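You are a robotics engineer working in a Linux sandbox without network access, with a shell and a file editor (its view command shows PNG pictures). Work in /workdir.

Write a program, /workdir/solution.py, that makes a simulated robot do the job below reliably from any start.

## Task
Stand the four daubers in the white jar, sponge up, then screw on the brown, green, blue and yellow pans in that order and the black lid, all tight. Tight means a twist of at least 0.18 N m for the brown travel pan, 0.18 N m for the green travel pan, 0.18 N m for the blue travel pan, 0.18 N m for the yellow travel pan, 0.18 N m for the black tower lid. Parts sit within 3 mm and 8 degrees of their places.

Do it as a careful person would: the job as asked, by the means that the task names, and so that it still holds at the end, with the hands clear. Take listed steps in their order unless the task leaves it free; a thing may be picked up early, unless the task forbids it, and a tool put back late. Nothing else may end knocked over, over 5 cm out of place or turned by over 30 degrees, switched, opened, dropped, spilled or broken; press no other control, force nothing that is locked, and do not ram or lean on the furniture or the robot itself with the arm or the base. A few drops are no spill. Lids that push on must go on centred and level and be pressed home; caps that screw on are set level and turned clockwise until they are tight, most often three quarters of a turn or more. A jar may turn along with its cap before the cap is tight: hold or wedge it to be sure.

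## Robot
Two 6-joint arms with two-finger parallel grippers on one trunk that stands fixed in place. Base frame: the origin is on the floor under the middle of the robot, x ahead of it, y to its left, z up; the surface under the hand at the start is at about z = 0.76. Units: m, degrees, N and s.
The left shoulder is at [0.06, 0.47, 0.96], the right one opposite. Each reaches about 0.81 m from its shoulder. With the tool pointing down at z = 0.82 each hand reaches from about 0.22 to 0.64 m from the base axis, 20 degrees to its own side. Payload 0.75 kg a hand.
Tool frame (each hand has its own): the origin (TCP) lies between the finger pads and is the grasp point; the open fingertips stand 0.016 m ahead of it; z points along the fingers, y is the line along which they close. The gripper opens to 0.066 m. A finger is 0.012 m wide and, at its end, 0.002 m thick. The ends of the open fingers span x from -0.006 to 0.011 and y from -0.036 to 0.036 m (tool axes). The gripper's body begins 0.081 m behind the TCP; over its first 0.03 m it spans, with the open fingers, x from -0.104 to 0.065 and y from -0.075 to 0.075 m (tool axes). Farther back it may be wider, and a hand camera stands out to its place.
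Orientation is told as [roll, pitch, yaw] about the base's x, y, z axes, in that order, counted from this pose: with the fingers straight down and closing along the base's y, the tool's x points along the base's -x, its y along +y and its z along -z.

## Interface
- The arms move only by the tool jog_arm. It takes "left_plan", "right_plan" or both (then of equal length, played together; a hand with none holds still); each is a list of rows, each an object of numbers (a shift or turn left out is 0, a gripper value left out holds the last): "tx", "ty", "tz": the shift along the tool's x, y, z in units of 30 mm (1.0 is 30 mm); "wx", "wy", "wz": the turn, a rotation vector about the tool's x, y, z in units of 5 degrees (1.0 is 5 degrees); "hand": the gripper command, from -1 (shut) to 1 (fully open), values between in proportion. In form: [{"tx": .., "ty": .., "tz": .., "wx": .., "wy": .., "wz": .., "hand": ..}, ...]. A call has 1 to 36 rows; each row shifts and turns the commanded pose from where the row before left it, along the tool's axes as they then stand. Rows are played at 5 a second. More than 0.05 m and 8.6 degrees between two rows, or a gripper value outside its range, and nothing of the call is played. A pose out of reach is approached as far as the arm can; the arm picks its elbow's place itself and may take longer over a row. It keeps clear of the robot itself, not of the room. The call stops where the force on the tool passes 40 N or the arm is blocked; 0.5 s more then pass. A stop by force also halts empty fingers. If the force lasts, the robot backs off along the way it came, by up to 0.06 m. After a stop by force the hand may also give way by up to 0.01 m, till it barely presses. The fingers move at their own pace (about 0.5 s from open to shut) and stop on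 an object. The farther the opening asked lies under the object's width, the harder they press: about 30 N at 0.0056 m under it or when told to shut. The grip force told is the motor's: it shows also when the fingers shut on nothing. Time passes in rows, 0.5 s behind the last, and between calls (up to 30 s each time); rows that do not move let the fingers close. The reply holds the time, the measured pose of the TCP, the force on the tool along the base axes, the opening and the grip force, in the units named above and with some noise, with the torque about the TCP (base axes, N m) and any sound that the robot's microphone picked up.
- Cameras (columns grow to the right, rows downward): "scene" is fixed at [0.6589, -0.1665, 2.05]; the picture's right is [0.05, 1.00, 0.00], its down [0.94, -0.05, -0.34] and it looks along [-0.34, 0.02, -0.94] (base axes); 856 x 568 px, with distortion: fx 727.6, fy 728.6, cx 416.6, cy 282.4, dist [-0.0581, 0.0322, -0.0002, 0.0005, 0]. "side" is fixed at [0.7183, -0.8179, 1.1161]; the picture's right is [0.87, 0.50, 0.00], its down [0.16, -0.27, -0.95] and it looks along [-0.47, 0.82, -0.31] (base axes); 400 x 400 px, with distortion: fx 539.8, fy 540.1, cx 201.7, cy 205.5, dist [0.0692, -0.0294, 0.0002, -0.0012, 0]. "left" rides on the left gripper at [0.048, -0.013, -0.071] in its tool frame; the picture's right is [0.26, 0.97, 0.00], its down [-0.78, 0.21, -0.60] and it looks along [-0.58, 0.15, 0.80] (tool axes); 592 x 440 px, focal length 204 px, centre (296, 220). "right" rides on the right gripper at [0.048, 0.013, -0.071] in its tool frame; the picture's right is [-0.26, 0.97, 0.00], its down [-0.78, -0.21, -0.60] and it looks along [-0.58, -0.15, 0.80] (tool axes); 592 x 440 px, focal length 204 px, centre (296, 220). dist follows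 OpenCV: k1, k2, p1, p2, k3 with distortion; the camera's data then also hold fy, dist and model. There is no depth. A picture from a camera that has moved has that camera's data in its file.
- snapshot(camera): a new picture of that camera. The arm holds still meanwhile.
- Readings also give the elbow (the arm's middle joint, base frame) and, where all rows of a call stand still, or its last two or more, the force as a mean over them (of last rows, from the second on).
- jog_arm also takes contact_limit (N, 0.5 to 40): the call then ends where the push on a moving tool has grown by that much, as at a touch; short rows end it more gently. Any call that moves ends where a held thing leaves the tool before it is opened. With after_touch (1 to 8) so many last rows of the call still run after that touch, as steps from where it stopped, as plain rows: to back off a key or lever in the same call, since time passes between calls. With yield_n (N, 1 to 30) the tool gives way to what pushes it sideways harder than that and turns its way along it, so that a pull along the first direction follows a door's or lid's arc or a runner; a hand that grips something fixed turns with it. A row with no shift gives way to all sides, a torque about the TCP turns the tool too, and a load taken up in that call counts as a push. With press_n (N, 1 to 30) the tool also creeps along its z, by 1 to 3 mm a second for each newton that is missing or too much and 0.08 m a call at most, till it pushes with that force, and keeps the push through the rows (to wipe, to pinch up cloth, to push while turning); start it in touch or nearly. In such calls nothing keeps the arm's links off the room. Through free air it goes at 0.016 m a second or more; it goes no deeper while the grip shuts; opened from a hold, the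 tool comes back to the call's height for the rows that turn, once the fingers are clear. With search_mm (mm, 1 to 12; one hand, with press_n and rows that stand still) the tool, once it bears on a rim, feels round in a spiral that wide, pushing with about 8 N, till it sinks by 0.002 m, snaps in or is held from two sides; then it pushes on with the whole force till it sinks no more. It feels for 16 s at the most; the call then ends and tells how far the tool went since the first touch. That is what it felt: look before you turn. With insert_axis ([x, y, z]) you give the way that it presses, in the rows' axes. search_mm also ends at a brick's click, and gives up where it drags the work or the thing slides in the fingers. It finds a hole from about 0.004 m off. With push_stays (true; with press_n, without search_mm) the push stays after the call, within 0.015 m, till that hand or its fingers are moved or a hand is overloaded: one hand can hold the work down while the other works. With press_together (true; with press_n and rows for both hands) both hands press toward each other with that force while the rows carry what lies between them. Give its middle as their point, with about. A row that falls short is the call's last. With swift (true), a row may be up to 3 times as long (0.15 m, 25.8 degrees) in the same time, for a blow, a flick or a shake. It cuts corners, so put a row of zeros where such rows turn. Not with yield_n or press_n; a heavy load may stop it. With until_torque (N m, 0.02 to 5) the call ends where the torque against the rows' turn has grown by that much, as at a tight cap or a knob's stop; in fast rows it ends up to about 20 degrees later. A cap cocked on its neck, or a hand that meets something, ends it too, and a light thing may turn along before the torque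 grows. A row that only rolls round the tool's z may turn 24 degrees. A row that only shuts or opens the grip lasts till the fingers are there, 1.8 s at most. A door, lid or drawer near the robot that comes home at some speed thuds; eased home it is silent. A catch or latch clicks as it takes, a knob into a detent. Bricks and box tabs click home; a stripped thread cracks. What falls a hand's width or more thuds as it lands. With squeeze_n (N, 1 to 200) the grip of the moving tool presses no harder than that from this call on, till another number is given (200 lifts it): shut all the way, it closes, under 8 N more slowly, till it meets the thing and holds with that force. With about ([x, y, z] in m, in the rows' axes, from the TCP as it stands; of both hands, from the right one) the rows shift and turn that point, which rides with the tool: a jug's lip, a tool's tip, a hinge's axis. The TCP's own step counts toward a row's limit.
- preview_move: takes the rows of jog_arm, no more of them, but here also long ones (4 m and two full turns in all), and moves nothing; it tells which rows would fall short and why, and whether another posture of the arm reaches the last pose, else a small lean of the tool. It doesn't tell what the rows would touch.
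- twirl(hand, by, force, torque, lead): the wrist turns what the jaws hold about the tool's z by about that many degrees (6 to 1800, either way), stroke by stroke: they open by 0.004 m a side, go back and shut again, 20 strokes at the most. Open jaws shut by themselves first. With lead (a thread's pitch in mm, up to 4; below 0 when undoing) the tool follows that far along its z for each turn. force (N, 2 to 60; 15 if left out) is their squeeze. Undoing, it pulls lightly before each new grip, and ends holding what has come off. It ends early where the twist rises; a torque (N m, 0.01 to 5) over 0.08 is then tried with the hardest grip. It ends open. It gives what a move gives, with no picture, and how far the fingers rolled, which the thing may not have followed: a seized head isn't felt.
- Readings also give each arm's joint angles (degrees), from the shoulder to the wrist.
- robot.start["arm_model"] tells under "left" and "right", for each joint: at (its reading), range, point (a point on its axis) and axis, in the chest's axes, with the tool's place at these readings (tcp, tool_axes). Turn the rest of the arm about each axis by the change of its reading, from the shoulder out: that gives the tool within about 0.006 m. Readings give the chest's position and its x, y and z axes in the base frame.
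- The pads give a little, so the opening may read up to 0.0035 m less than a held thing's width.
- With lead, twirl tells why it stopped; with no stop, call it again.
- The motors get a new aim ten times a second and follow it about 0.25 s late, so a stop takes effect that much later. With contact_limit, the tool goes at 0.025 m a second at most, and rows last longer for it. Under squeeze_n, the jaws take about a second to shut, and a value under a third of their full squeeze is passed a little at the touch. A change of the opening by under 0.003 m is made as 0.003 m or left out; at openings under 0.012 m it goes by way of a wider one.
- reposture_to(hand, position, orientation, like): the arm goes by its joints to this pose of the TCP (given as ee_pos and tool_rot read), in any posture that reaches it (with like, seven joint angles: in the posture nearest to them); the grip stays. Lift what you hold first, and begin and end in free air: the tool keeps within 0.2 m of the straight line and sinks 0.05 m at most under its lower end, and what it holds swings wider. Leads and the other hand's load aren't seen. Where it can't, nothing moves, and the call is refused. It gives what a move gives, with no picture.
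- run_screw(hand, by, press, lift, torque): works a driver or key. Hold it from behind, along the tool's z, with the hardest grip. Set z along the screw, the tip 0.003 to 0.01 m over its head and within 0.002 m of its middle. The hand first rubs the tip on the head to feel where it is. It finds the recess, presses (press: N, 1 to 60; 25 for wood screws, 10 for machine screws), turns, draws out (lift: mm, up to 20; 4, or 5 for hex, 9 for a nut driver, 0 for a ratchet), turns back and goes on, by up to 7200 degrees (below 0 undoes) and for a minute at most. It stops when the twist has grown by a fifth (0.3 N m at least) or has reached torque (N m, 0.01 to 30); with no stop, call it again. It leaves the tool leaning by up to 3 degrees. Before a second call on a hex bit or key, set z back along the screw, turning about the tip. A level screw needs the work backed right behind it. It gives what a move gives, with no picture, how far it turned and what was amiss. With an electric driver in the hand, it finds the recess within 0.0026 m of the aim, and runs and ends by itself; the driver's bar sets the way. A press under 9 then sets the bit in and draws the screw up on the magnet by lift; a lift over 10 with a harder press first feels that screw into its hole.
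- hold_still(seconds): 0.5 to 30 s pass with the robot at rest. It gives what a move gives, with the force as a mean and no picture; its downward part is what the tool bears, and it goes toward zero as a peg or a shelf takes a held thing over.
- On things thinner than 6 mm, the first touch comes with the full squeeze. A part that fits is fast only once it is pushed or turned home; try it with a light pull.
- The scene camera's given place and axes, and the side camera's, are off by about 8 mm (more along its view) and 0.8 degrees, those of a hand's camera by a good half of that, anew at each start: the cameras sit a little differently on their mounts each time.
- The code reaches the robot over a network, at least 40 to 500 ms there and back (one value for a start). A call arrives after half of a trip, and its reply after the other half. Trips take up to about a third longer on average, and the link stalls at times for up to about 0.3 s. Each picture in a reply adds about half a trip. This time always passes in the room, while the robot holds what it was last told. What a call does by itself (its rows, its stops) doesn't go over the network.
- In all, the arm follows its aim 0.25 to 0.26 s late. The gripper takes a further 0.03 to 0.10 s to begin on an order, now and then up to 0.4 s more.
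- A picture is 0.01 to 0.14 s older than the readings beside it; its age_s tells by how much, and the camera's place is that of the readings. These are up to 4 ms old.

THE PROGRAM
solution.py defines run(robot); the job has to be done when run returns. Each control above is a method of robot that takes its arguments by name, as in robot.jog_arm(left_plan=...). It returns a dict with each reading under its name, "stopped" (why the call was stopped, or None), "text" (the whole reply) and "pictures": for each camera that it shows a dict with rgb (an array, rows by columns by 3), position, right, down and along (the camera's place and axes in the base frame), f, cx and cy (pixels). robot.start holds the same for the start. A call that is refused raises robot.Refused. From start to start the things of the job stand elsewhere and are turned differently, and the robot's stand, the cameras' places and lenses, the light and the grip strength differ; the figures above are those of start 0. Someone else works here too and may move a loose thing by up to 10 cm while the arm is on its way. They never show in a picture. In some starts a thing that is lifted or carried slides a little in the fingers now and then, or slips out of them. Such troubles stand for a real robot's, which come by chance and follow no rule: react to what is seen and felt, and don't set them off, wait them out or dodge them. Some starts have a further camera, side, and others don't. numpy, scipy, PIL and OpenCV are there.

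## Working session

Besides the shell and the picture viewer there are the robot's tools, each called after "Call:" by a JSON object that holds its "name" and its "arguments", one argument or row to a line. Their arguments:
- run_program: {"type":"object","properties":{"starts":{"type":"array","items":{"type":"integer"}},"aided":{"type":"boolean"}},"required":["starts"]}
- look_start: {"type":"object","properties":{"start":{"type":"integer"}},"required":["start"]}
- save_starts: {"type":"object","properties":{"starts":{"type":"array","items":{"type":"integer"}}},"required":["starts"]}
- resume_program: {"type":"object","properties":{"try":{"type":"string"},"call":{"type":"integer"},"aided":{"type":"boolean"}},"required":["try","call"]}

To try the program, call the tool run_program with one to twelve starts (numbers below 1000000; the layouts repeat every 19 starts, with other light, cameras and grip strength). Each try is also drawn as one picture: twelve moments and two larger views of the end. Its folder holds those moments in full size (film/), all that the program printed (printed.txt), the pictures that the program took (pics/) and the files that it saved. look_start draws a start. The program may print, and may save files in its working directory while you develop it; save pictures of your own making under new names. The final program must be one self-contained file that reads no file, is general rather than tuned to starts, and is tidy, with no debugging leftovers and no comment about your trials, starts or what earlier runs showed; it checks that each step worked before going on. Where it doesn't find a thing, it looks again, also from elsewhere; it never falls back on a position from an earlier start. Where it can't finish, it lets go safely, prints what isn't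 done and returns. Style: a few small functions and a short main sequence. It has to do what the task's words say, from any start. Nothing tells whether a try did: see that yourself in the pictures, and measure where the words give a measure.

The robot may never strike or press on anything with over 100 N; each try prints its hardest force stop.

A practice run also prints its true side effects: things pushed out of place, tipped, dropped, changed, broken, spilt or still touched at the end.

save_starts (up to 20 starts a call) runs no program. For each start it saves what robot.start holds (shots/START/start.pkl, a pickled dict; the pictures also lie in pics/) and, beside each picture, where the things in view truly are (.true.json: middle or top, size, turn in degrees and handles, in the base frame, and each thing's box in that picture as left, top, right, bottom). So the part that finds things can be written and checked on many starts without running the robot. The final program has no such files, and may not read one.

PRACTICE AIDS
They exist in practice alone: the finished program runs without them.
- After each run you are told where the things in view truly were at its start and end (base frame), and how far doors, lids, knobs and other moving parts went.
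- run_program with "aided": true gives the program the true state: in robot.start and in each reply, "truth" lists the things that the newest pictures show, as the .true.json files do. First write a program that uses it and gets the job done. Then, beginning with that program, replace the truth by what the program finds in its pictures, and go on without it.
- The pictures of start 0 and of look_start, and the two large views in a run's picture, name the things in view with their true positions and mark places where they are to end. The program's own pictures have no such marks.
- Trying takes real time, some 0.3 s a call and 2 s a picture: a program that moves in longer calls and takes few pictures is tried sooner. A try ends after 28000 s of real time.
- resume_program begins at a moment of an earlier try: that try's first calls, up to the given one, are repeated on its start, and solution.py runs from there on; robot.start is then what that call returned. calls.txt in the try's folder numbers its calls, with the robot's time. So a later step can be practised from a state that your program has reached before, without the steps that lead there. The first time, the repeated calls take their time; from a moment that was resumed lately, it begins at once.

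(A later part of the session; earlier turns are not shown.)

Call:
{"name": "run_program", "arguments": {
  "starts": [310,311,312,313,314,315,316,317,318,319,320,321]
}}

```text
start 310: the program ran to its end; ended at 1421 s after 799 calls; force stops 0; side effects: none; picture: runs/064_start310/film.png
truly, at the start (base frame, m): white dauber jar middle [0.381, -0.093, 0.783], turned -44.0 degrees; dauber middle [0.222, -0.106, 0.767], turned 95.0 degrees; dauber middle [0.341, 0.098, 0.78], turned -112.0 degrees; dauber middle [0.426, 0.194, 0.78], turned -17.0 degrees; dauber middle [0.426, 0.062, 0.78], turned 127.0 degrees; brown travel pan middle [0.457, -0.272, 0.775], turned -97.0 degrees; green travel pan middle [0.364, 0.162, 0.775], turned 65.0 degrees; blue travel pan middle [0.464, -0.15, 0.775], turned 81.0 degrees; yellow travel pan middle [0.27, -0.04, 0.775], turned 58.0 degrees; black tower lid middle [0.354, -0.305, 0.771], turned 77.0 degrees; grey project board middle [0.352, -0.035, 0.763], turned -89.0 degrees; fine red paintbrush middle [0.574, -0.041, 0.768], turned -33.0 degrees; red rubber stamp strip middle [0.677, -0.294, 0.762], turned -99.0 degrees; empty cellophane sleeve middle [0.642, 0.299, 0.76], its own corners [[0.569, 0.324, 0.76], [0.589, 0.242, 0.761], [0.715, 0.273, 0.762], [0.695, 0.356, 0.762]], 100% lying open; cloud stencil pack middle [0.672, -0.274, 0.764], turned -81.0 degrees; landscape card middle [0.698, -0.088, 0.767], turned -136.0 degrees
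truly, at the end (base frame, m): white dauber jar middle [0.382, -0.088, 0.783], turned -47.0 degrees; dauber middle [0.382, -0.073, 0.784], turned -11.0 degrees; dauber middle [0.367, -0.089, 0.784], turned 115.0 degrees; dauber middle [0.383, -0.103, 0.784], turned 169.0 degrees; dauber middle [0.397, -0.088, 0.784], turned 148.0 degrees; brown travel pan middle [0.382, -0.088, 0.805], turned 96.0 degrees; green travel pan middle [0.382, -0.088, 0.819], turned 159.0 degrees; blue travel pan middle [0.382, -0.088, 0.833], turned -85.0 degrees; yellow travel pan middle [0.382, -0.088, 0.847], turned -77.0 degrees; black tower lid middle [0.382, -0.088, 0.858], turned -82.0 degrees; blue card offcut middle [0.565, 0.47, 0.76], turned 14.0 degrees; navy card middle [0.59, -0.47, 0.76], turned -4.0 degrees
Trouble: the dauber is not where it was
Trouble: the brown is held askew
Tight: brown, turned with 0.57 N m against 0.41 N m in the holding hand.
Tight: green, turned with 0.74 N m against 0.61 N m in the holding hand.
Tight: blue, turned with 0.93 N m against 0.74 N m in the holding hand.
Tight: yellow, turned with 0.65 N m against 0.49 N m in the holding hand.
Tight: lid, turned with 0.70 N m against 0.52 N m in the holding hand.
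The daubers are in the jar, and the pans and the lid are on and tight.

start 311: the program ran to its end; ended at 1338 s after 725 calls; force stops 0; side effects: none; picture: runs/064_start311/film.png
truly, at the start (base frame, m): white dauber jar middle [0.402, 0.15, 0.783], turned -173.0 degrees; dauber middle [0.456, 0.065, 0.78], turned -125.0 degrees; dauber middle [0.53, -0.184, 0.774], turned 93.0 degrees; dauber middle [0.322, -0.087, 0.78], turned -45.0 degrees; dauber middle [0.432, -0.225, 0.78], turned 149.0 degrees; brown travel pan middle [0.379, -0.153, 0.775], turned 5.0 degrees; green travel pan middle [0.444, -0.077, 0.775], turned 61.0 degrees; blue travel pan middle [0.347, -0.276, 0.775], turned 35.0 degrees; yellow travel pan middle [0.39, 0.065, 0.775], turned 9.0 degrees; black tower lid middle [0.313, -0.365, 0.771], turned -2.0 degrees; grey project board middle [0.394, -0.091, 0.763], turned -92.0 degrees; fine red paintbrush middle [0.624, -0.091, 0.768], turned -33.0 degrees
truly, at the end (base frame, m): white dauber jar middle [0.32, -0.054, 0.783], turned 102.0 degrees; dauber middle [0.307, -0.047, 0.784], turned -118.0 degrees; dauber middle [0.313, -0.067, 0.784], turned -46.0 degrees; dauber middle [0.332, -0.063, 0.784], turned -133.0 degrees; dauber middle [0.328, -0.042, 0.784], turned 93.0 degrees; brown travel pan middle [0.32, -0.054, 0.805], turned 179.0 degrees; green travel pan middle [0.32, -0.054, 0.819], turned -109.0 degrees; blue travel pan middle [0.32, -0.054, 0.833], turned -112.0 degrees; yellow travel pan middle [0.32, -0.054, 0.847], turned -147.0 degrees; black tower lid middle [0.32, -0.054, 0.858], turned -162.0 degrees
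Tight: brown, turned with 0.60 N m against 0.46 N m in the holding hand.
Tight: green, turned with 0.61 N m against 0.52 N m in the holding hand.
Tight: blue, turned with 0.80 N m against 0.66 N m in the holding hand.
Tight: yellow, turned with 0.71 N m against 0.62 N m in the holding hand.
Tight: lid, turned with 0.68 N m against 0.54 N m in the holding hand.
The daubers are in the jar, and the pans and the lid are on and tight.

start 312: the program ran to its end; ended at 1486 s after 860 calls; force stops 0; side effects: none; picture: runs/064_start312/film.png
truly, at the start (base frame, m): white dauber jar middle [0.373, 0.142, 0.783], turned 55.0 degrees; dauber middle [0.395, -0.073, 0.78], turned -96.0 degrees; dauber middle [0.47, 0.002, 0.78], turned -179.0 degrees; dauber middle [0.508, 0.01, 0.78], turned 91.0 degrees; dauber middle [0.475, -0.056, 0.78], turned -60.0 degrees; brown travel pan middle [0.506, -0.175, 0.775], turned -16.0 degrees; green travel pan middle [0.333, -0.034, 0.775], turned 120.0 degrees; blue travel pan middle [0.357, -0.143, 0.775], turned 80.0 degrees; yellow travel pan middle [0.47, 0.139, 0.775], turned -54.0 degrees; black tower lid middle [0.357, -0.242, 0.773], turned -98.0 degrees; grey project board middle [0.413, -0.02, 0.763], turned -92.0 degrees; empty cellophane sleeve middle [0.692, 0.349, 0.76], its own corners [[0.619, 0.374, 0.76], [0.639, 0.292, 0.761], [0.765, 0.323, 0.762], [0.745, 0.406, 0.762]], 100% lying open; blue card offcut middle [0.615, 0.52, 0.76], turned 14.0 degrees; fine red paintbrush middle [0.624, 0.009, 0.768], turned -33.0 degrees
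truly, at the end (base frame, m): white dauber jar middle [0.393, -0.109, 0.783], turned 173.0 degrees; dauber middle [0.406, -0.1, 0.784], turned -145.0 degrees; dauber middle [0.402, -0.12, 0.784], turned -131.0 degrees; dauber middle [0.383, -0.119, 0.784], turned 159.0 degrees; dauber middle [0.384, -0.098, 0.784], turned -23.0 degrees; brown travel pan middle [0.393, -0.109, 0.805], turned -133.0 degrees; green travel pan middle [0.393, -0.109, 0.819], turned -11.0 degrees; blue travel pan middle [0.393, -0.109, 0.833], turned -30.0 degrees; yellow travel pan middle [0.393, -0.109, 0.847], turned 167.0 degrees; black tower lid middle [0.393, -0.109, 0.858], turned 146.0 degrees
Tight: brown, turned with 0.55 N m against 0.37 N m in the holding hand.
Trouble: the green has slipped in the fingers
Tight: green, turned with 0.62 N m against 0.48 N m in the holding hand.
Tight: blue, turned with 0.56 N m against 0.39 N m in the holding hand.
Tight: yellow, turned with 0.69 N m against 0.52 N m in the holding hand.
Tight: lid, turned with 0.63 N m against 0.53 N m in the holding hand.
The daubers are in the jar, and the pans and the lid are on and tight.

start 313: the program ran to its end; ended at 1549 s after 787 calls; force stops 0; side effects: none; picture: runs/064_start313/film.png
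truly, at the start (base frame, m): white dauber jar middle [0.464, 0.059, 0.783], turned -52.0 degrees; dauber middle [0.516, -0.108, 0.78], turned -164.0 degrees; dauber middle [0.385, -0.06, 0.78], turned 97.0 degrees; dauber middle [0.334, -0.184, 0.78], turned 71.0 degrees; dauber middle [0.409, 0.204, 0.78], turned -131.0 degrees; brown travel pan middle [0.541, -0.199, 0.775], turned 138.0 degrees; green travel pan middle [0.411, -0.132, 0.775], turned -149.0 degrees; blue travel pan middle [0.437, -0.244, 0.775], turned 180.0 degrees; yellow travel pan middle [0.498, 0.211, 0.775], turned -18.0 degrees; black tower lid middle [0.354, -0.247, 0.773], turned -135.0 degrees; grey project board middle [0.442, -0.007, 0.763], turned -91.0 degrees; fine red paintbrush middle [0.674, -0.041, 0.768], turned -33.0 degrees
truly, at the end (base frame, m): white dauber jar middle [0.365, -0.076, 0.783], turned -105.0 degrees; dauber middle [0.359, -0.065, 0.784], turned -165.0 degrees; dauber middle [0.377, -0.07, 0.784], turned 65.0 degrees; dauber middle [0.373, -0.088, 0.784], turned 64.0 degrees; dauber middle [0.353, -0.082, 0.784], turned 118.0 degrees; brown travel pan middle [0.365, -0.076, 0.805], turned -39.0 degrees; green travel pan middle [0.365, -0.076, 0.819], turned 22.0 degrees; blue travel pan middle [0.365, -0.076, 0.833], turned 58.0 degrees; yellow travel pan middle [0.365, -0.076, 0.847], turned 179.0 degrees; black tower lid middle [0.365, -0.076, 0.858], turned 105.0 degrees
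Trouble: the dauber is not where it was
Tight: brown, turned with 0.68 N m against 0.48 N m in the holding hand.
Tight: green, turned with 0.70 N m against 0.53 N m in the holding hand.
Tight: blue, turned with 0.58 N m against 0.44 N m in the holding hand.
Tight: yellow, turned with 0.50 N m against 0.47 N m in the holding hand.
Tight: lid, turned with 0.62 N m against 0.54 N m in the holding hand.
The daubers are in the jar, and the pans and the lid are on and tight.

start 314: the program ran to its end; ended at 1367 s after 699 calls; force stops 0; side effects: none; picture: runs/064_start314/film.png
truly, at the start (base frame, m): white dauber jar middle [0.457, -0.041, 0.783], turned -2.0 degrees; dauber middle [0.479, 0.129, 0.78], turned 143.0 degrees; dauber middle [0.477, -0.19, 0.78], turned 145.0 degrees; dauber middle [0.378, -0.093, 0.78], turned -12.0 degrees; dauber middle [0.298, -0.161, 0.78], turned -133.0 degrees; brown travel pan middle [0.464, -0.276, 0.775], turned 68.0 degrees; green travel pan middle [0.293, 0.088, 0.775], turned -156.0 degrees; blue travel pan middle [0.298, -0.255, 0.775], turned 101.0 degrees; yellow travel pan middle [0.472, 0.074, 0.775], turned 88.0 degrees; black tower lid middle [0.375, -0.161, 0.773], turned 102.0 degrees; grey project board middle [0.375, -0.043, 0.763], turned -89.0 degrees; fine red paintbrush middle [0.624, -0.091, 0.768], turned -33.0 degrees
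truly, at the end (base frame, m): white dauber jar middle [0.319, -0.05, 0.783], turned -91.0 degrees; dauber middle [0.309, -0.039, 0.784], turned -4.0 degrees; dauber middle [0.307, -0.058, 0.784], turned 75.0 degrees; dauber middle [0.33, -0.06, 0.784], turned -111.0 degrees; dauber middle [0.328, -0.042, 0.784], turned 154.0 degrees; brown travel pan middle [0.319, -0.05, 0.805], turned -149.0 degrees; green travel pan middle [0.319, -0.05, 0.819], turned 15.0 degrees; blue travel pan middle [0.319, -0.05, 0.833], turned -51.0 degrees; yellow travel pan middle [0.319, -0.05, 0.847], turned -75.0 degrees; black tower lid middle [0.319, -0.05, 0.858], turned -11.0 degrees
Trouble: the dauber is not where it was
Tight: brown, turned with 0.59 N m against 0.45 N m in the holding hand.
Tight: green, turned with 0.51 N m against 0.42 N m in the holding hand.
Tight: blue, turned with 0.81 N m against 0.65 N m in the holding hand.
Tight: yellow, turned with 0.56 N m against 0.42 N m in the holding hand.
Tight: lid, turned with 0.64 N m against 0.49 N m in the holding hand.
The daubers are in the jar, and the pans and the lid are on and tight.

start 315: the program ran to its end; ended at 1418 s after 723 calls; force stops 0; side effects: none; picture: runs/064_start315/film.png
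truly, at the start (base frame, m): white dauber jar middle [0.355, -0.037, 0.783], turned 180.0 degrees; dauber middle [0.452, 0.06, 0.78], turned 15.0 degrees; dauber middle [0.357, 0.168, 0.78], turned 53.0 degrees; dauber middle [0.412, -0.038, 0.78], turned -149.0 degrees; dauber middle [0.533, -0.186, 0.78], turned -134.0 degrees; brown travel pan middle [0.362, -0.301, 0.773], turned 64.0 degrees; green travel pan middle [0.492, -0.031, 0.775], turned -146.0 degrees; blue travel pan middle [0.521, -0.268, 0.775], turned -41.0 degrees; yellow travel pan middle [0.465, 0.118, 0.775], turned 162.0 degrees; black tower lid middle [0.374, -0.2, 0.773], turned 129.0 degrees; grey project board middle [0.444, -0.027, 0.763], turned -95.0 degrees; empty cellophane sleeve middle [0.742, 0.299, 0.76], its own corners [[0.669, 0.324, 0.76], [0.689, 0.242, 0.761], [0.815, 0.273, 0.762], [0.795, 0.356, 0.762]], 100% lying open; fine red paintbrush middle [0.674, -0.041, 0.768], turned -33.0 degrees; blue card offcut middle [0.665, 0.47, 0.76], turned 14.0 degrees
truly, at the end (base frame, m): white dauber jar middle [0.365, -0.09, 0.783], turned 154.0 degrees; dauber middle [0.361, -0.077, 0.784], turned -43.0 degrees; dauber middle [0.353, -0.094, 0.784], turned -9.0 degrees; dauber middle [0.379, -0.087, 0.784], turned 171.0 degrees; dauber middle [0.369, -0.104, 0.784], turned 160.0 degrees; brown travel pan middle [0.365, -0.09, 0.805], turned -127.0 degrees; green travel pan middle [0.365, -0.09, 0.819], turned 70.0 degrees; blue travel pan middle [0.365, -0.09, 0.833], turned 153.0 degrees; yellow travel pan middle [0.365, -0.09, 0.847], turned 125.0 degrees; black tower lid middle [0.365, -0.09, 0.858], turned 12.0 degrees
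Tight: brown, turned with 0.59 N m against 0.42 N m in the holding hand.
Tight: green, turned with 0.53 N m against 0.37 N m in the holding hand.
Tight: blue, turned with 0.70 N m against 0.58 N m in the holding hand.
Tight: yellow, turned with 0.56 N m against 0.42 N m in the holding hand.
Tight: lid, turned with 0.60 N m against 0.42 N m in the holding hand.
The daubers are in the jar, and the pans and the lid are on and tight.

start 316: the program ran to its end; ended at 1545 s after 693 calls; force stops 0; side effects: none; picture: runs/064_start316/film.png
truly, at the start (base frame, m): white dauber jar middle [0.471, 0.096, 0.782], turned 58.0 degrees; dauber middle [0.348, 0.094, 0.78], turned -48.0 degrees; dauber middle [0.285, -0.199, 0.78], turned 2.0 degrees; dauber middle [0.453, -0.279, 0.78], turned 166.0 degrees; dauber middle [0.326, -0.141, 0.78], turned -111.0 degrees; brown travel pan middle [0.464, -0.18, 0.775], turned 47.0 degrees; green travel pan middle [0.33, 0.168, 0.775], turned 14.0 degrees; blue travel pan middle [0.263, -0.315, 0.774], turned 127.0 degrees; yellow travel pan middle [0.288, 0.032, 0.775], turned -70.0 degrees; black tower lid middle [0.456, 0.009, 0.773], turned -180.0 degrees; grey project board middle [0.355, -0.05, 0.763], turned -90.0 degrees; fine red paintbrush middle [0.574, -0.041, 0.768], turned -33.0 degrees; glass craft mat middle [0.69, -0.033, 0.762], turned -90.0 degrees; landscape card middle [0.698, -0.088, 0.767], turned -136.0 degrees; empty cellophane sleeve middle [0.642, 0.299, 0.76], its own corners [[0.569, 0.324, 0.76], [0.589, 0.242, 0.761], [0.715, 0.273, 0.762], [0.695, 0.356, 0.762]], 100% lying open
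truly, at the end (base frame, m): white dauber jar middle [0.339, -0.062, 0.783], turned -69.0 degrees; dauber middle [0.325, -0.058, 0.784], turned 164.0 degrees; dauber middle [0.345, -0.048, 0.784], turned -62.0 degrees; dauber middle [0.332, -0.075, 0.784], turned 26.0 degrees; dauber middle [0.352, -0.07, 0.784], turned -169.0 degrees; brown travel pan middle [0.339, -0.062, 0.805], turned -161.0 degrees; green travel pan middle [0.339, -0.062, 0.819], turned 131.0 degrees; blue travel pan middle [0.339, -0.062, 0.833], turned -60.0 degrees; yellow travel pan middle [0.339, -0.062, 0.847], turned 131.0 degrees; black tower lid middle [0.339, -0.062, 0.858], turned 113.0 degrees; blue card offcut middle [0.565, 0.47, 0.76], turned 14.0 degrees; navy card middle [0.59, -0.47, 0.76], turned -4.0 degrees
Tight: brown, turned with 0.65 N m against 0.49 N m in the holding hand.
Tight: green, turned with 0.67 N m against 0.56 N m in the holding hand.
Tight: blue, turned with 0.71 N m against 0.56 N m in the holding hand.
Tight: yellow, turned with 1.00 N m against 0.80 N m in the holding hand.
Tight: lid, turned with 0.56 N m against 0.40 N m in the holding hand.
The daubers are in the jar, and the pans and the lid are on and tight.

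start 317: the program ran to its end; ended at 1379 s after 740 calls; force stops 0; side effects: none; picture: runs/064_start317/film.png
truly, at the start (base frame, m): white dauber jar middle [0.405, 0.1, 0.783], turned -118.0 degrees; dauber middle [0.504, -0.03, 0.78], turned -95.0 degrees; dauber middle [0.451, -0.175, 0.78], turned -73.0 degrees; dauber middle [0.343, -0.372, 0.78], turned 81.0 degrees; dauber middle [0.532, -0.222, 0.78], turned 66.0 degrees; brown travel pan middle [0.391, -0.135, 0.775], turned -111.0 degrees; green travel pan middle [0.498, 0.115, 0.775], turned -149.0 degrees; blue travel pan middle [0.552, -0.341, 0.775], turned -118.0 degrees; yellow travel pan middle [0.4, -0.02, 0.775], turned -154.0 degrees; black tower lid middle [0.537, -0.094, 0.773], turned 74.0 degrees; grey project board middle [0.439, -0.126, 0.763], turned -90.0 degrees; blue card offcut middle [0.665, 0.37, 0.76], turned 14.0 degrees; empty cellophane sleeve middle [0.742, 0.199, 0.76], its own corners [[0.669, 0.224, 0.76], [0.689, 0.142, 0.761], [0.815, 0.174, 0.762], [0.795, 0.256, 0.762]], 100% lying open
truly, at the end (base frame, m): white dauber jar middle [0.364, -0.068, 0.783], turned 160.0 degrees; dauber middle [0.357, -0.056, 0.784], turned -131.0 degrees; dauber middle [0.376, -0.063, 0.784], turned -108.0 degrees; dauber middle [0.351, -0.073, 0.784], turned 40.0 degrees; dauber middle [0.369, -0.083, 0.784], turned 28.0 degrees; brown travel pan middle [0.364, -0.068, 0.805], turned 76.0 degrees; green travel pan middle [0.364, -0.068, 0.819], turned 121.0 degrees; blue travel pan middle [0.364, -0.068, 0.833], turned -31.0 degrees; yellow travel pan middle [0.364, -0.068, 0.847], turned 78.0 degrees; black tower lid middle [0.364, -0.068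, 0.858], turned -40.0 degrees
Trouble: the dauber is not where it was
Tight: brown, turned with 0.72 N m against 0.59 N m in the holding hand.
Tight: green, turned with 0.66 N m against 0.53 N m in the holding hand.
Tight: blue, turned with 0.54 N m against 0.34 N m in the holding hand.
Tight: yellow, turned with 0.63 N m against 0.45 N m in the holding hand.
Tight: lid, turned with 0.67 N m against 0.48 N m in the holding hand.
The daubers are in the jar, and the pans and the lid are on and tight.

start 318: the program ran to its end; ended at 1703 s after 894 calls; force stops 0; side effects: none; picture: runs/064_start318/film.png
truly, at the start (base frame, m): white dauber jar middle [0.502, 0.044, 0.783], turned -80.0 degrees; dauber middle [0.533, 0.124, 0.774], turned -85.0 degrees; dauber middle [0.275, -0.082, 0.767], turned -89.0 degrees; dauber middle [0.275, 0.011, 0.767], turned -89.0 degrees; dauber middle [0.322, -0.047, 0.78], turned -41.0 degrees; brown travel pan middle [0.457, -0.292, 0.775], turned 151.0 degrees; green travel pan middle [0.467, 0.176, 0.775], turned 49.0 degrees; blue travel pan middle [0.342, -0.15, 0.775], turned 29.0 degrees; yellow travel pan middle [0.424, 0.03, 0.775], turned -164.0 degrees; black tower lid middle [0.507, -0.082, 0.773], turned -87.0 degrees; grey project board middle [0.405, -0.05, 0.763], turned -90.0 degrees; fine red paintbrush middle [0.624, -0.041, 0.768], turned -33.0 degrees
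truly, at the end (base frame, m): white dauber jar middle [0.356, -0.085, 0.783], turned -154.0 degrees; dauber middle [0.343, -0.08, 0.784], turned -134.0 degrees; dauber middle [0.36, -0.072, 0.784], turned 150.0 degrees; dauber middle [0.353, -0.097, 0.784], turned 102.0 degrees; dauber middle [0.369, -0.089, 0.784], turned -138.0 degrees; brown travel pan middle [0.356, -0.085, 0.805], turned -10.0 degrees; green travel pan middle [0.356, -0.085, 0.819], turned -30.0 degrees; blue travel pan middle [0.356, -0.085, 0.833], turned -121.0 degrees; yellow travel pan middle [0.356, -0.085, 0.847], turned 150.0 degrees; black tower lid middle [0.356, -0.085, 0.858], turned 135.0 degrees
Tight: brown, turned with 0.51 N m against 0.41 N m in the holding hand.
Tight: green, turned with 0.58 N m against 0.45 N m in the holding hand.
Tight: blue, turned with 0.94 N m against 0.75 N m in the holding hand.
Tight: yellow, turned with 0.79 N m against 0.64 N m in the holding hand.
Tight: lid, turned with 0.54 N m against 0.46 N m in the holding hand.
The daubers are in the jar, and the pans and the lid are on and tight.

start 319: the program ran to its end; ended at 1400 s after 714 calls; force stops 0; side effects: none; picture: runs/064_start319/film.png
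truly, at the start (base frame, m): white dauber jar middle [0.432, -0.101, 0.783], turned -22.0 degrees; dauber middle [0.326, -0.273, 0.78], turned 62.0 degrees; dauber middle [0.248, 0.046, 0.78], turned 150.0 degrees; dauber middle [0.301, 0.008, 0.78], turned 15.0 degrees; dauber middle [0.373, -0.098, 0.78], turned 176.0 degrees; brown travel pan middle [0.415, -0.253, 0.775], turned -166.0 degrees; green travel pan middle [0.37, -0.001, 0.775], turned -138.0 degrees; blue travel pan middle [0.267, -0.264, 0.775], turned -93.0 degrees; yellow travel pan middle [0.457, 0.121, 0.775], turned 59.0 degrees; black tower lid middle [0.414, -0.35, 0.773], turned -69.0 degrees; grey project board middle [0.357, -0.089, 0.763], turned -88.0 degrees; fine red paintbrush middle [0.574, -0.091, 0.768], turned -33.0 degrees; empty cellophane sleeve middle [0.642, 0.249, 0.76], its own corners [[0.569, 0.274, 0.76], [0.589, 0.192, 0.761], [0.715, 0.224, 0.762], [0.695, 0.306, 0.762]], 100% lying open
truly, at the end (base frame, m): white dauber jar middle [0.319, -0.142, 0.783], turned -72.0 degrees; dauber middle [0.325, -0.128, 0.784], turned -3.0 degrees; dauber middle [0.306, -0.137, 0.784], turned 132.0 degrees; dauber middle [0.315, -0.155, 0.784], turned -44.0 degrees; dauber middle [0.331, -0.148, 0.784], turned 122.0 degrees; brown travel pan middle [0.319, -0.142, 0.805], turned 51.0 degrees; green travel pan middle [0.319, -0.142, 0.819], turned -67.0 degrees; blue travel pan middle [0.319, -0.142, 0.833], turned 152.0 degrees; yellow travel pan middle [0.319, -0.142, 0.847], turned 107.0 degrees; black tower lid middle [0.319, -0.142, 0.858], turned 120.0 degrees; grey project board middle [0.357, -0.089, 0.763], turned -88.0 degrees; blue card offcut middle [0.565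, 0.42, 0.76], turned 14.0 degrees
Tight: brown, turned with 0.55 N m against 0.43 N m in the holding hand.
Tight: green, turned with 0.75 N m against 0.58 N m in the holding hand.
Tight: blue, turned with 0.58 N m against 0.45 N m in the holding hand.
Trouble: the yellow has slipped in the fingers
Tight: yellow, turned with 0.53 N m against 0.36 N m in the holding hand.
Tight: lid, turned with 0.62 N m against 0.49 N m in the holding hand.
The daubers are in the jar, and the pans and the lid are on and tight.

start 320: the program ran to its end; ended at 1507 s after 731 calls; force stops 0; side effects: none; picture: runs/064_start320/film.png
truly, at the start (base frame, m): white dauber jar middle [0.406, 0.104, 0.783], turned 80.0 degrees; dauber middle [0.376, -0.108, 0.78], turned 97.0 degrees; dauber middle [0.399, -0.194, 0.78], turned 124.0 degrees; dauber middle [0.469, -0.091, 0.78], turned 166.0 degrees; dauber middle [0.323, 0.166, 0.78], turned -112.0 degrees; brown travel pan middle [0.488, -0.205, 0.775], turned 19.0 degrees; green travel pan middle [0.333, 0.09, 0.775], turned 2.0 degrees; blue travel pan middle [0.305, -0.236, 0.775], turned -107.0 degrees; yellow travel pan middle [0.497, 0.164, 0.775], turned -121.0 degrees; black tower lid middle [0.343, -0.05, 0.773], turned -104.0 degrees; grey project board middle [0.388, -0.036, 0.763], turned -88.0 degrees; fine red paintbrush middle [0.624, 0.009, 0.768], turned -33.0 degrees; empty cellophane sleeve middle [0.692, 0.349, 0.76], its own corners [[0.619, 0.374, 0.76], [0.639, 0.292, 0.761], [0.765, 0.323, 0.762], [0.745, 0.406, 0.762]], 100% lying open
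truly, at the end (base frame, m): white dauber jar middle [0.315, -0.107, 0.783], turned -62.0 degrees; dauber middle [0.327, -0.111, 0.784], turned 60.0 degrees; dauber middle [0.318, -0.095, 0.784], turned 13.0 degrees; dauber middle [0.311, -0.121, 0.784], turned 42.0 degrees; dauber middle [0.303, -0.103, 0.784], turned -107.0 degrees; brown travel pan middle [0.315, -0.107, 0.805], turned 163.0 degrees; green travel pan middle [0.315, -0.107, 0.819], turned 168.0 degrees; blue travel pan middle [0.315, -0.107, 0.833], turned 105.0 degrees; yellow travel pan middle [0.315, -0.107, 0.847], turned 31.0 degrees; black tower lid middle [0.315, -0.107, 0.858], turned -72.0 degrees
Trouble: the dauber is not where it was
Tight: brown, turned with 0.70 N m against 0.56 N m in the holding hand.
Tight: green, turned with 0.52 N m against 0.43 N m in the holding hand.
Tight: blue, turned with 0.93 N m against 0.77 N m in the holding hand.
Tight: yellow, turned with 0.52 N m against 0.41 N m in the holding hand.
Tight: lid, turned with 0.76 N m against 0.57 N m in the holding hand.
The daubers are in the jar, and the pans and the lid are on and tight.

start 321: the program ran to its end; ended at 1392 s after 710 calls; force stops 0; side effects: none; picture: runs/064_start321/film.png
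truly, at the start (base frame, m): white dauber jar middle [0.415, -0.037, 0.783], turned 85.0 degrees; dauber middle [0.249, -0.109, 0.78], turned -96.0 degrees; dauber middle [0.267, -0.065, 0.78], turned 131.0 degrees; dauber middle [0.258, 0.194, 0.78], turned -60.0 degrees; dauber middle [0.261, -0.025, 0.78], turned -120.0 degrees; brown travel pan middle [0.438, -0.14, 0.775], turned 70.0 degrees; green travel pan middle [0.315, 0.181, 0.775], turned -22.0 degrees; blue travel pan middle [0.239, -0.19, 0.775], turned -69.0 degrees; yellow travel pan middle [0.432, 0.141, 0.775], turned -150.0 degrees; black tower lid middle [0.284, -0.285, 0.771], turned -81.0 degrees; grey project board middle [0.341, -0.019, 0.763], turned -94.0 degrees; fine red paintbrush middle [0.574, -0.041, 0.768], turned -33.0 degrees; glass craft mat middle [0.69, -0.033, 0.762], turned -90.0 degrees; landscape card middle [0.698, -0.088, 0.767], turned -136.0 degrees; red rubber stamp strip middle [0.677, -0.294, 0.762], turned -99.0 degrees; cloud stencil pack middle [0.672, -0.274, 0.764], turned -81.0 degrees
truly, at the end (base frame, m): white dauber jar middle [0.348, -0.076, 0.783], turned 27.0 degrees; dauber middle [0.344, -0.09, 0.784], turned -114.0 degrees; dauber middle [0.363, -0.08, 0.784], turned 64.0 degrees; dauber middle [0.335, -0.07, 0.784], turned -106.0 degrees; dauber middle [0.352, -0.064, 0.784], turned 164.0 degrees; brown travel pan middle [0.348, -0.076, 0.805], turned -132.0 degrees; green travel pan middle [0.348, -0.076, 0.819], turned -66.0 degrees; blue travel pan middle [0.348, -0.076, 0.833], turned -176.0 degrees; yellow travel pan middle [0.348, -0.076, 0.847], turned -165.0 degrees; black tower lid middle [0.348, -0.076, 0.858], turned 120.0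 degrees; blue card offcut middle [0.565, 0.47, 0.76], turned 14.0 degrees; navy card middle [0.59, -0.47, 0.76], turned -4.0 degrees
Tight: brown, turned with 0.50 N m against 0.38 N m in the holding hand.
Tight: green, turned with 0.62 N m against 0.47 N m in the holding hand.
Tight: blue, turned with 0.59 N m against 0.47 N m in the holding hand.
Tight: yellow, turned with 0.63 N m against 0.47 N m in the holding hand.
Tight: lid, turned with 0.78 N m against 0.61 N m in the holding hand.
The daubers are in the jar, and the pans and the lid are on and tight.
```

```bash
cd /workdir; ls runs | tail -15; wc -l solution.py; md5sum solution.py; cd dev && python check_final.py
```

```text
063_start29
063_start300
063_start309
064_start310
064_start311
064_start312
064_start313
064_start314
064_start315
064_start316
064_start317
064_start318
064_start319
064_start320
064_start321
1794 solution.py
38621269b5a23e6b4e87370ef1256055  solution.py
lines 1794 long [] left []
unused [] []
undefined set()
```

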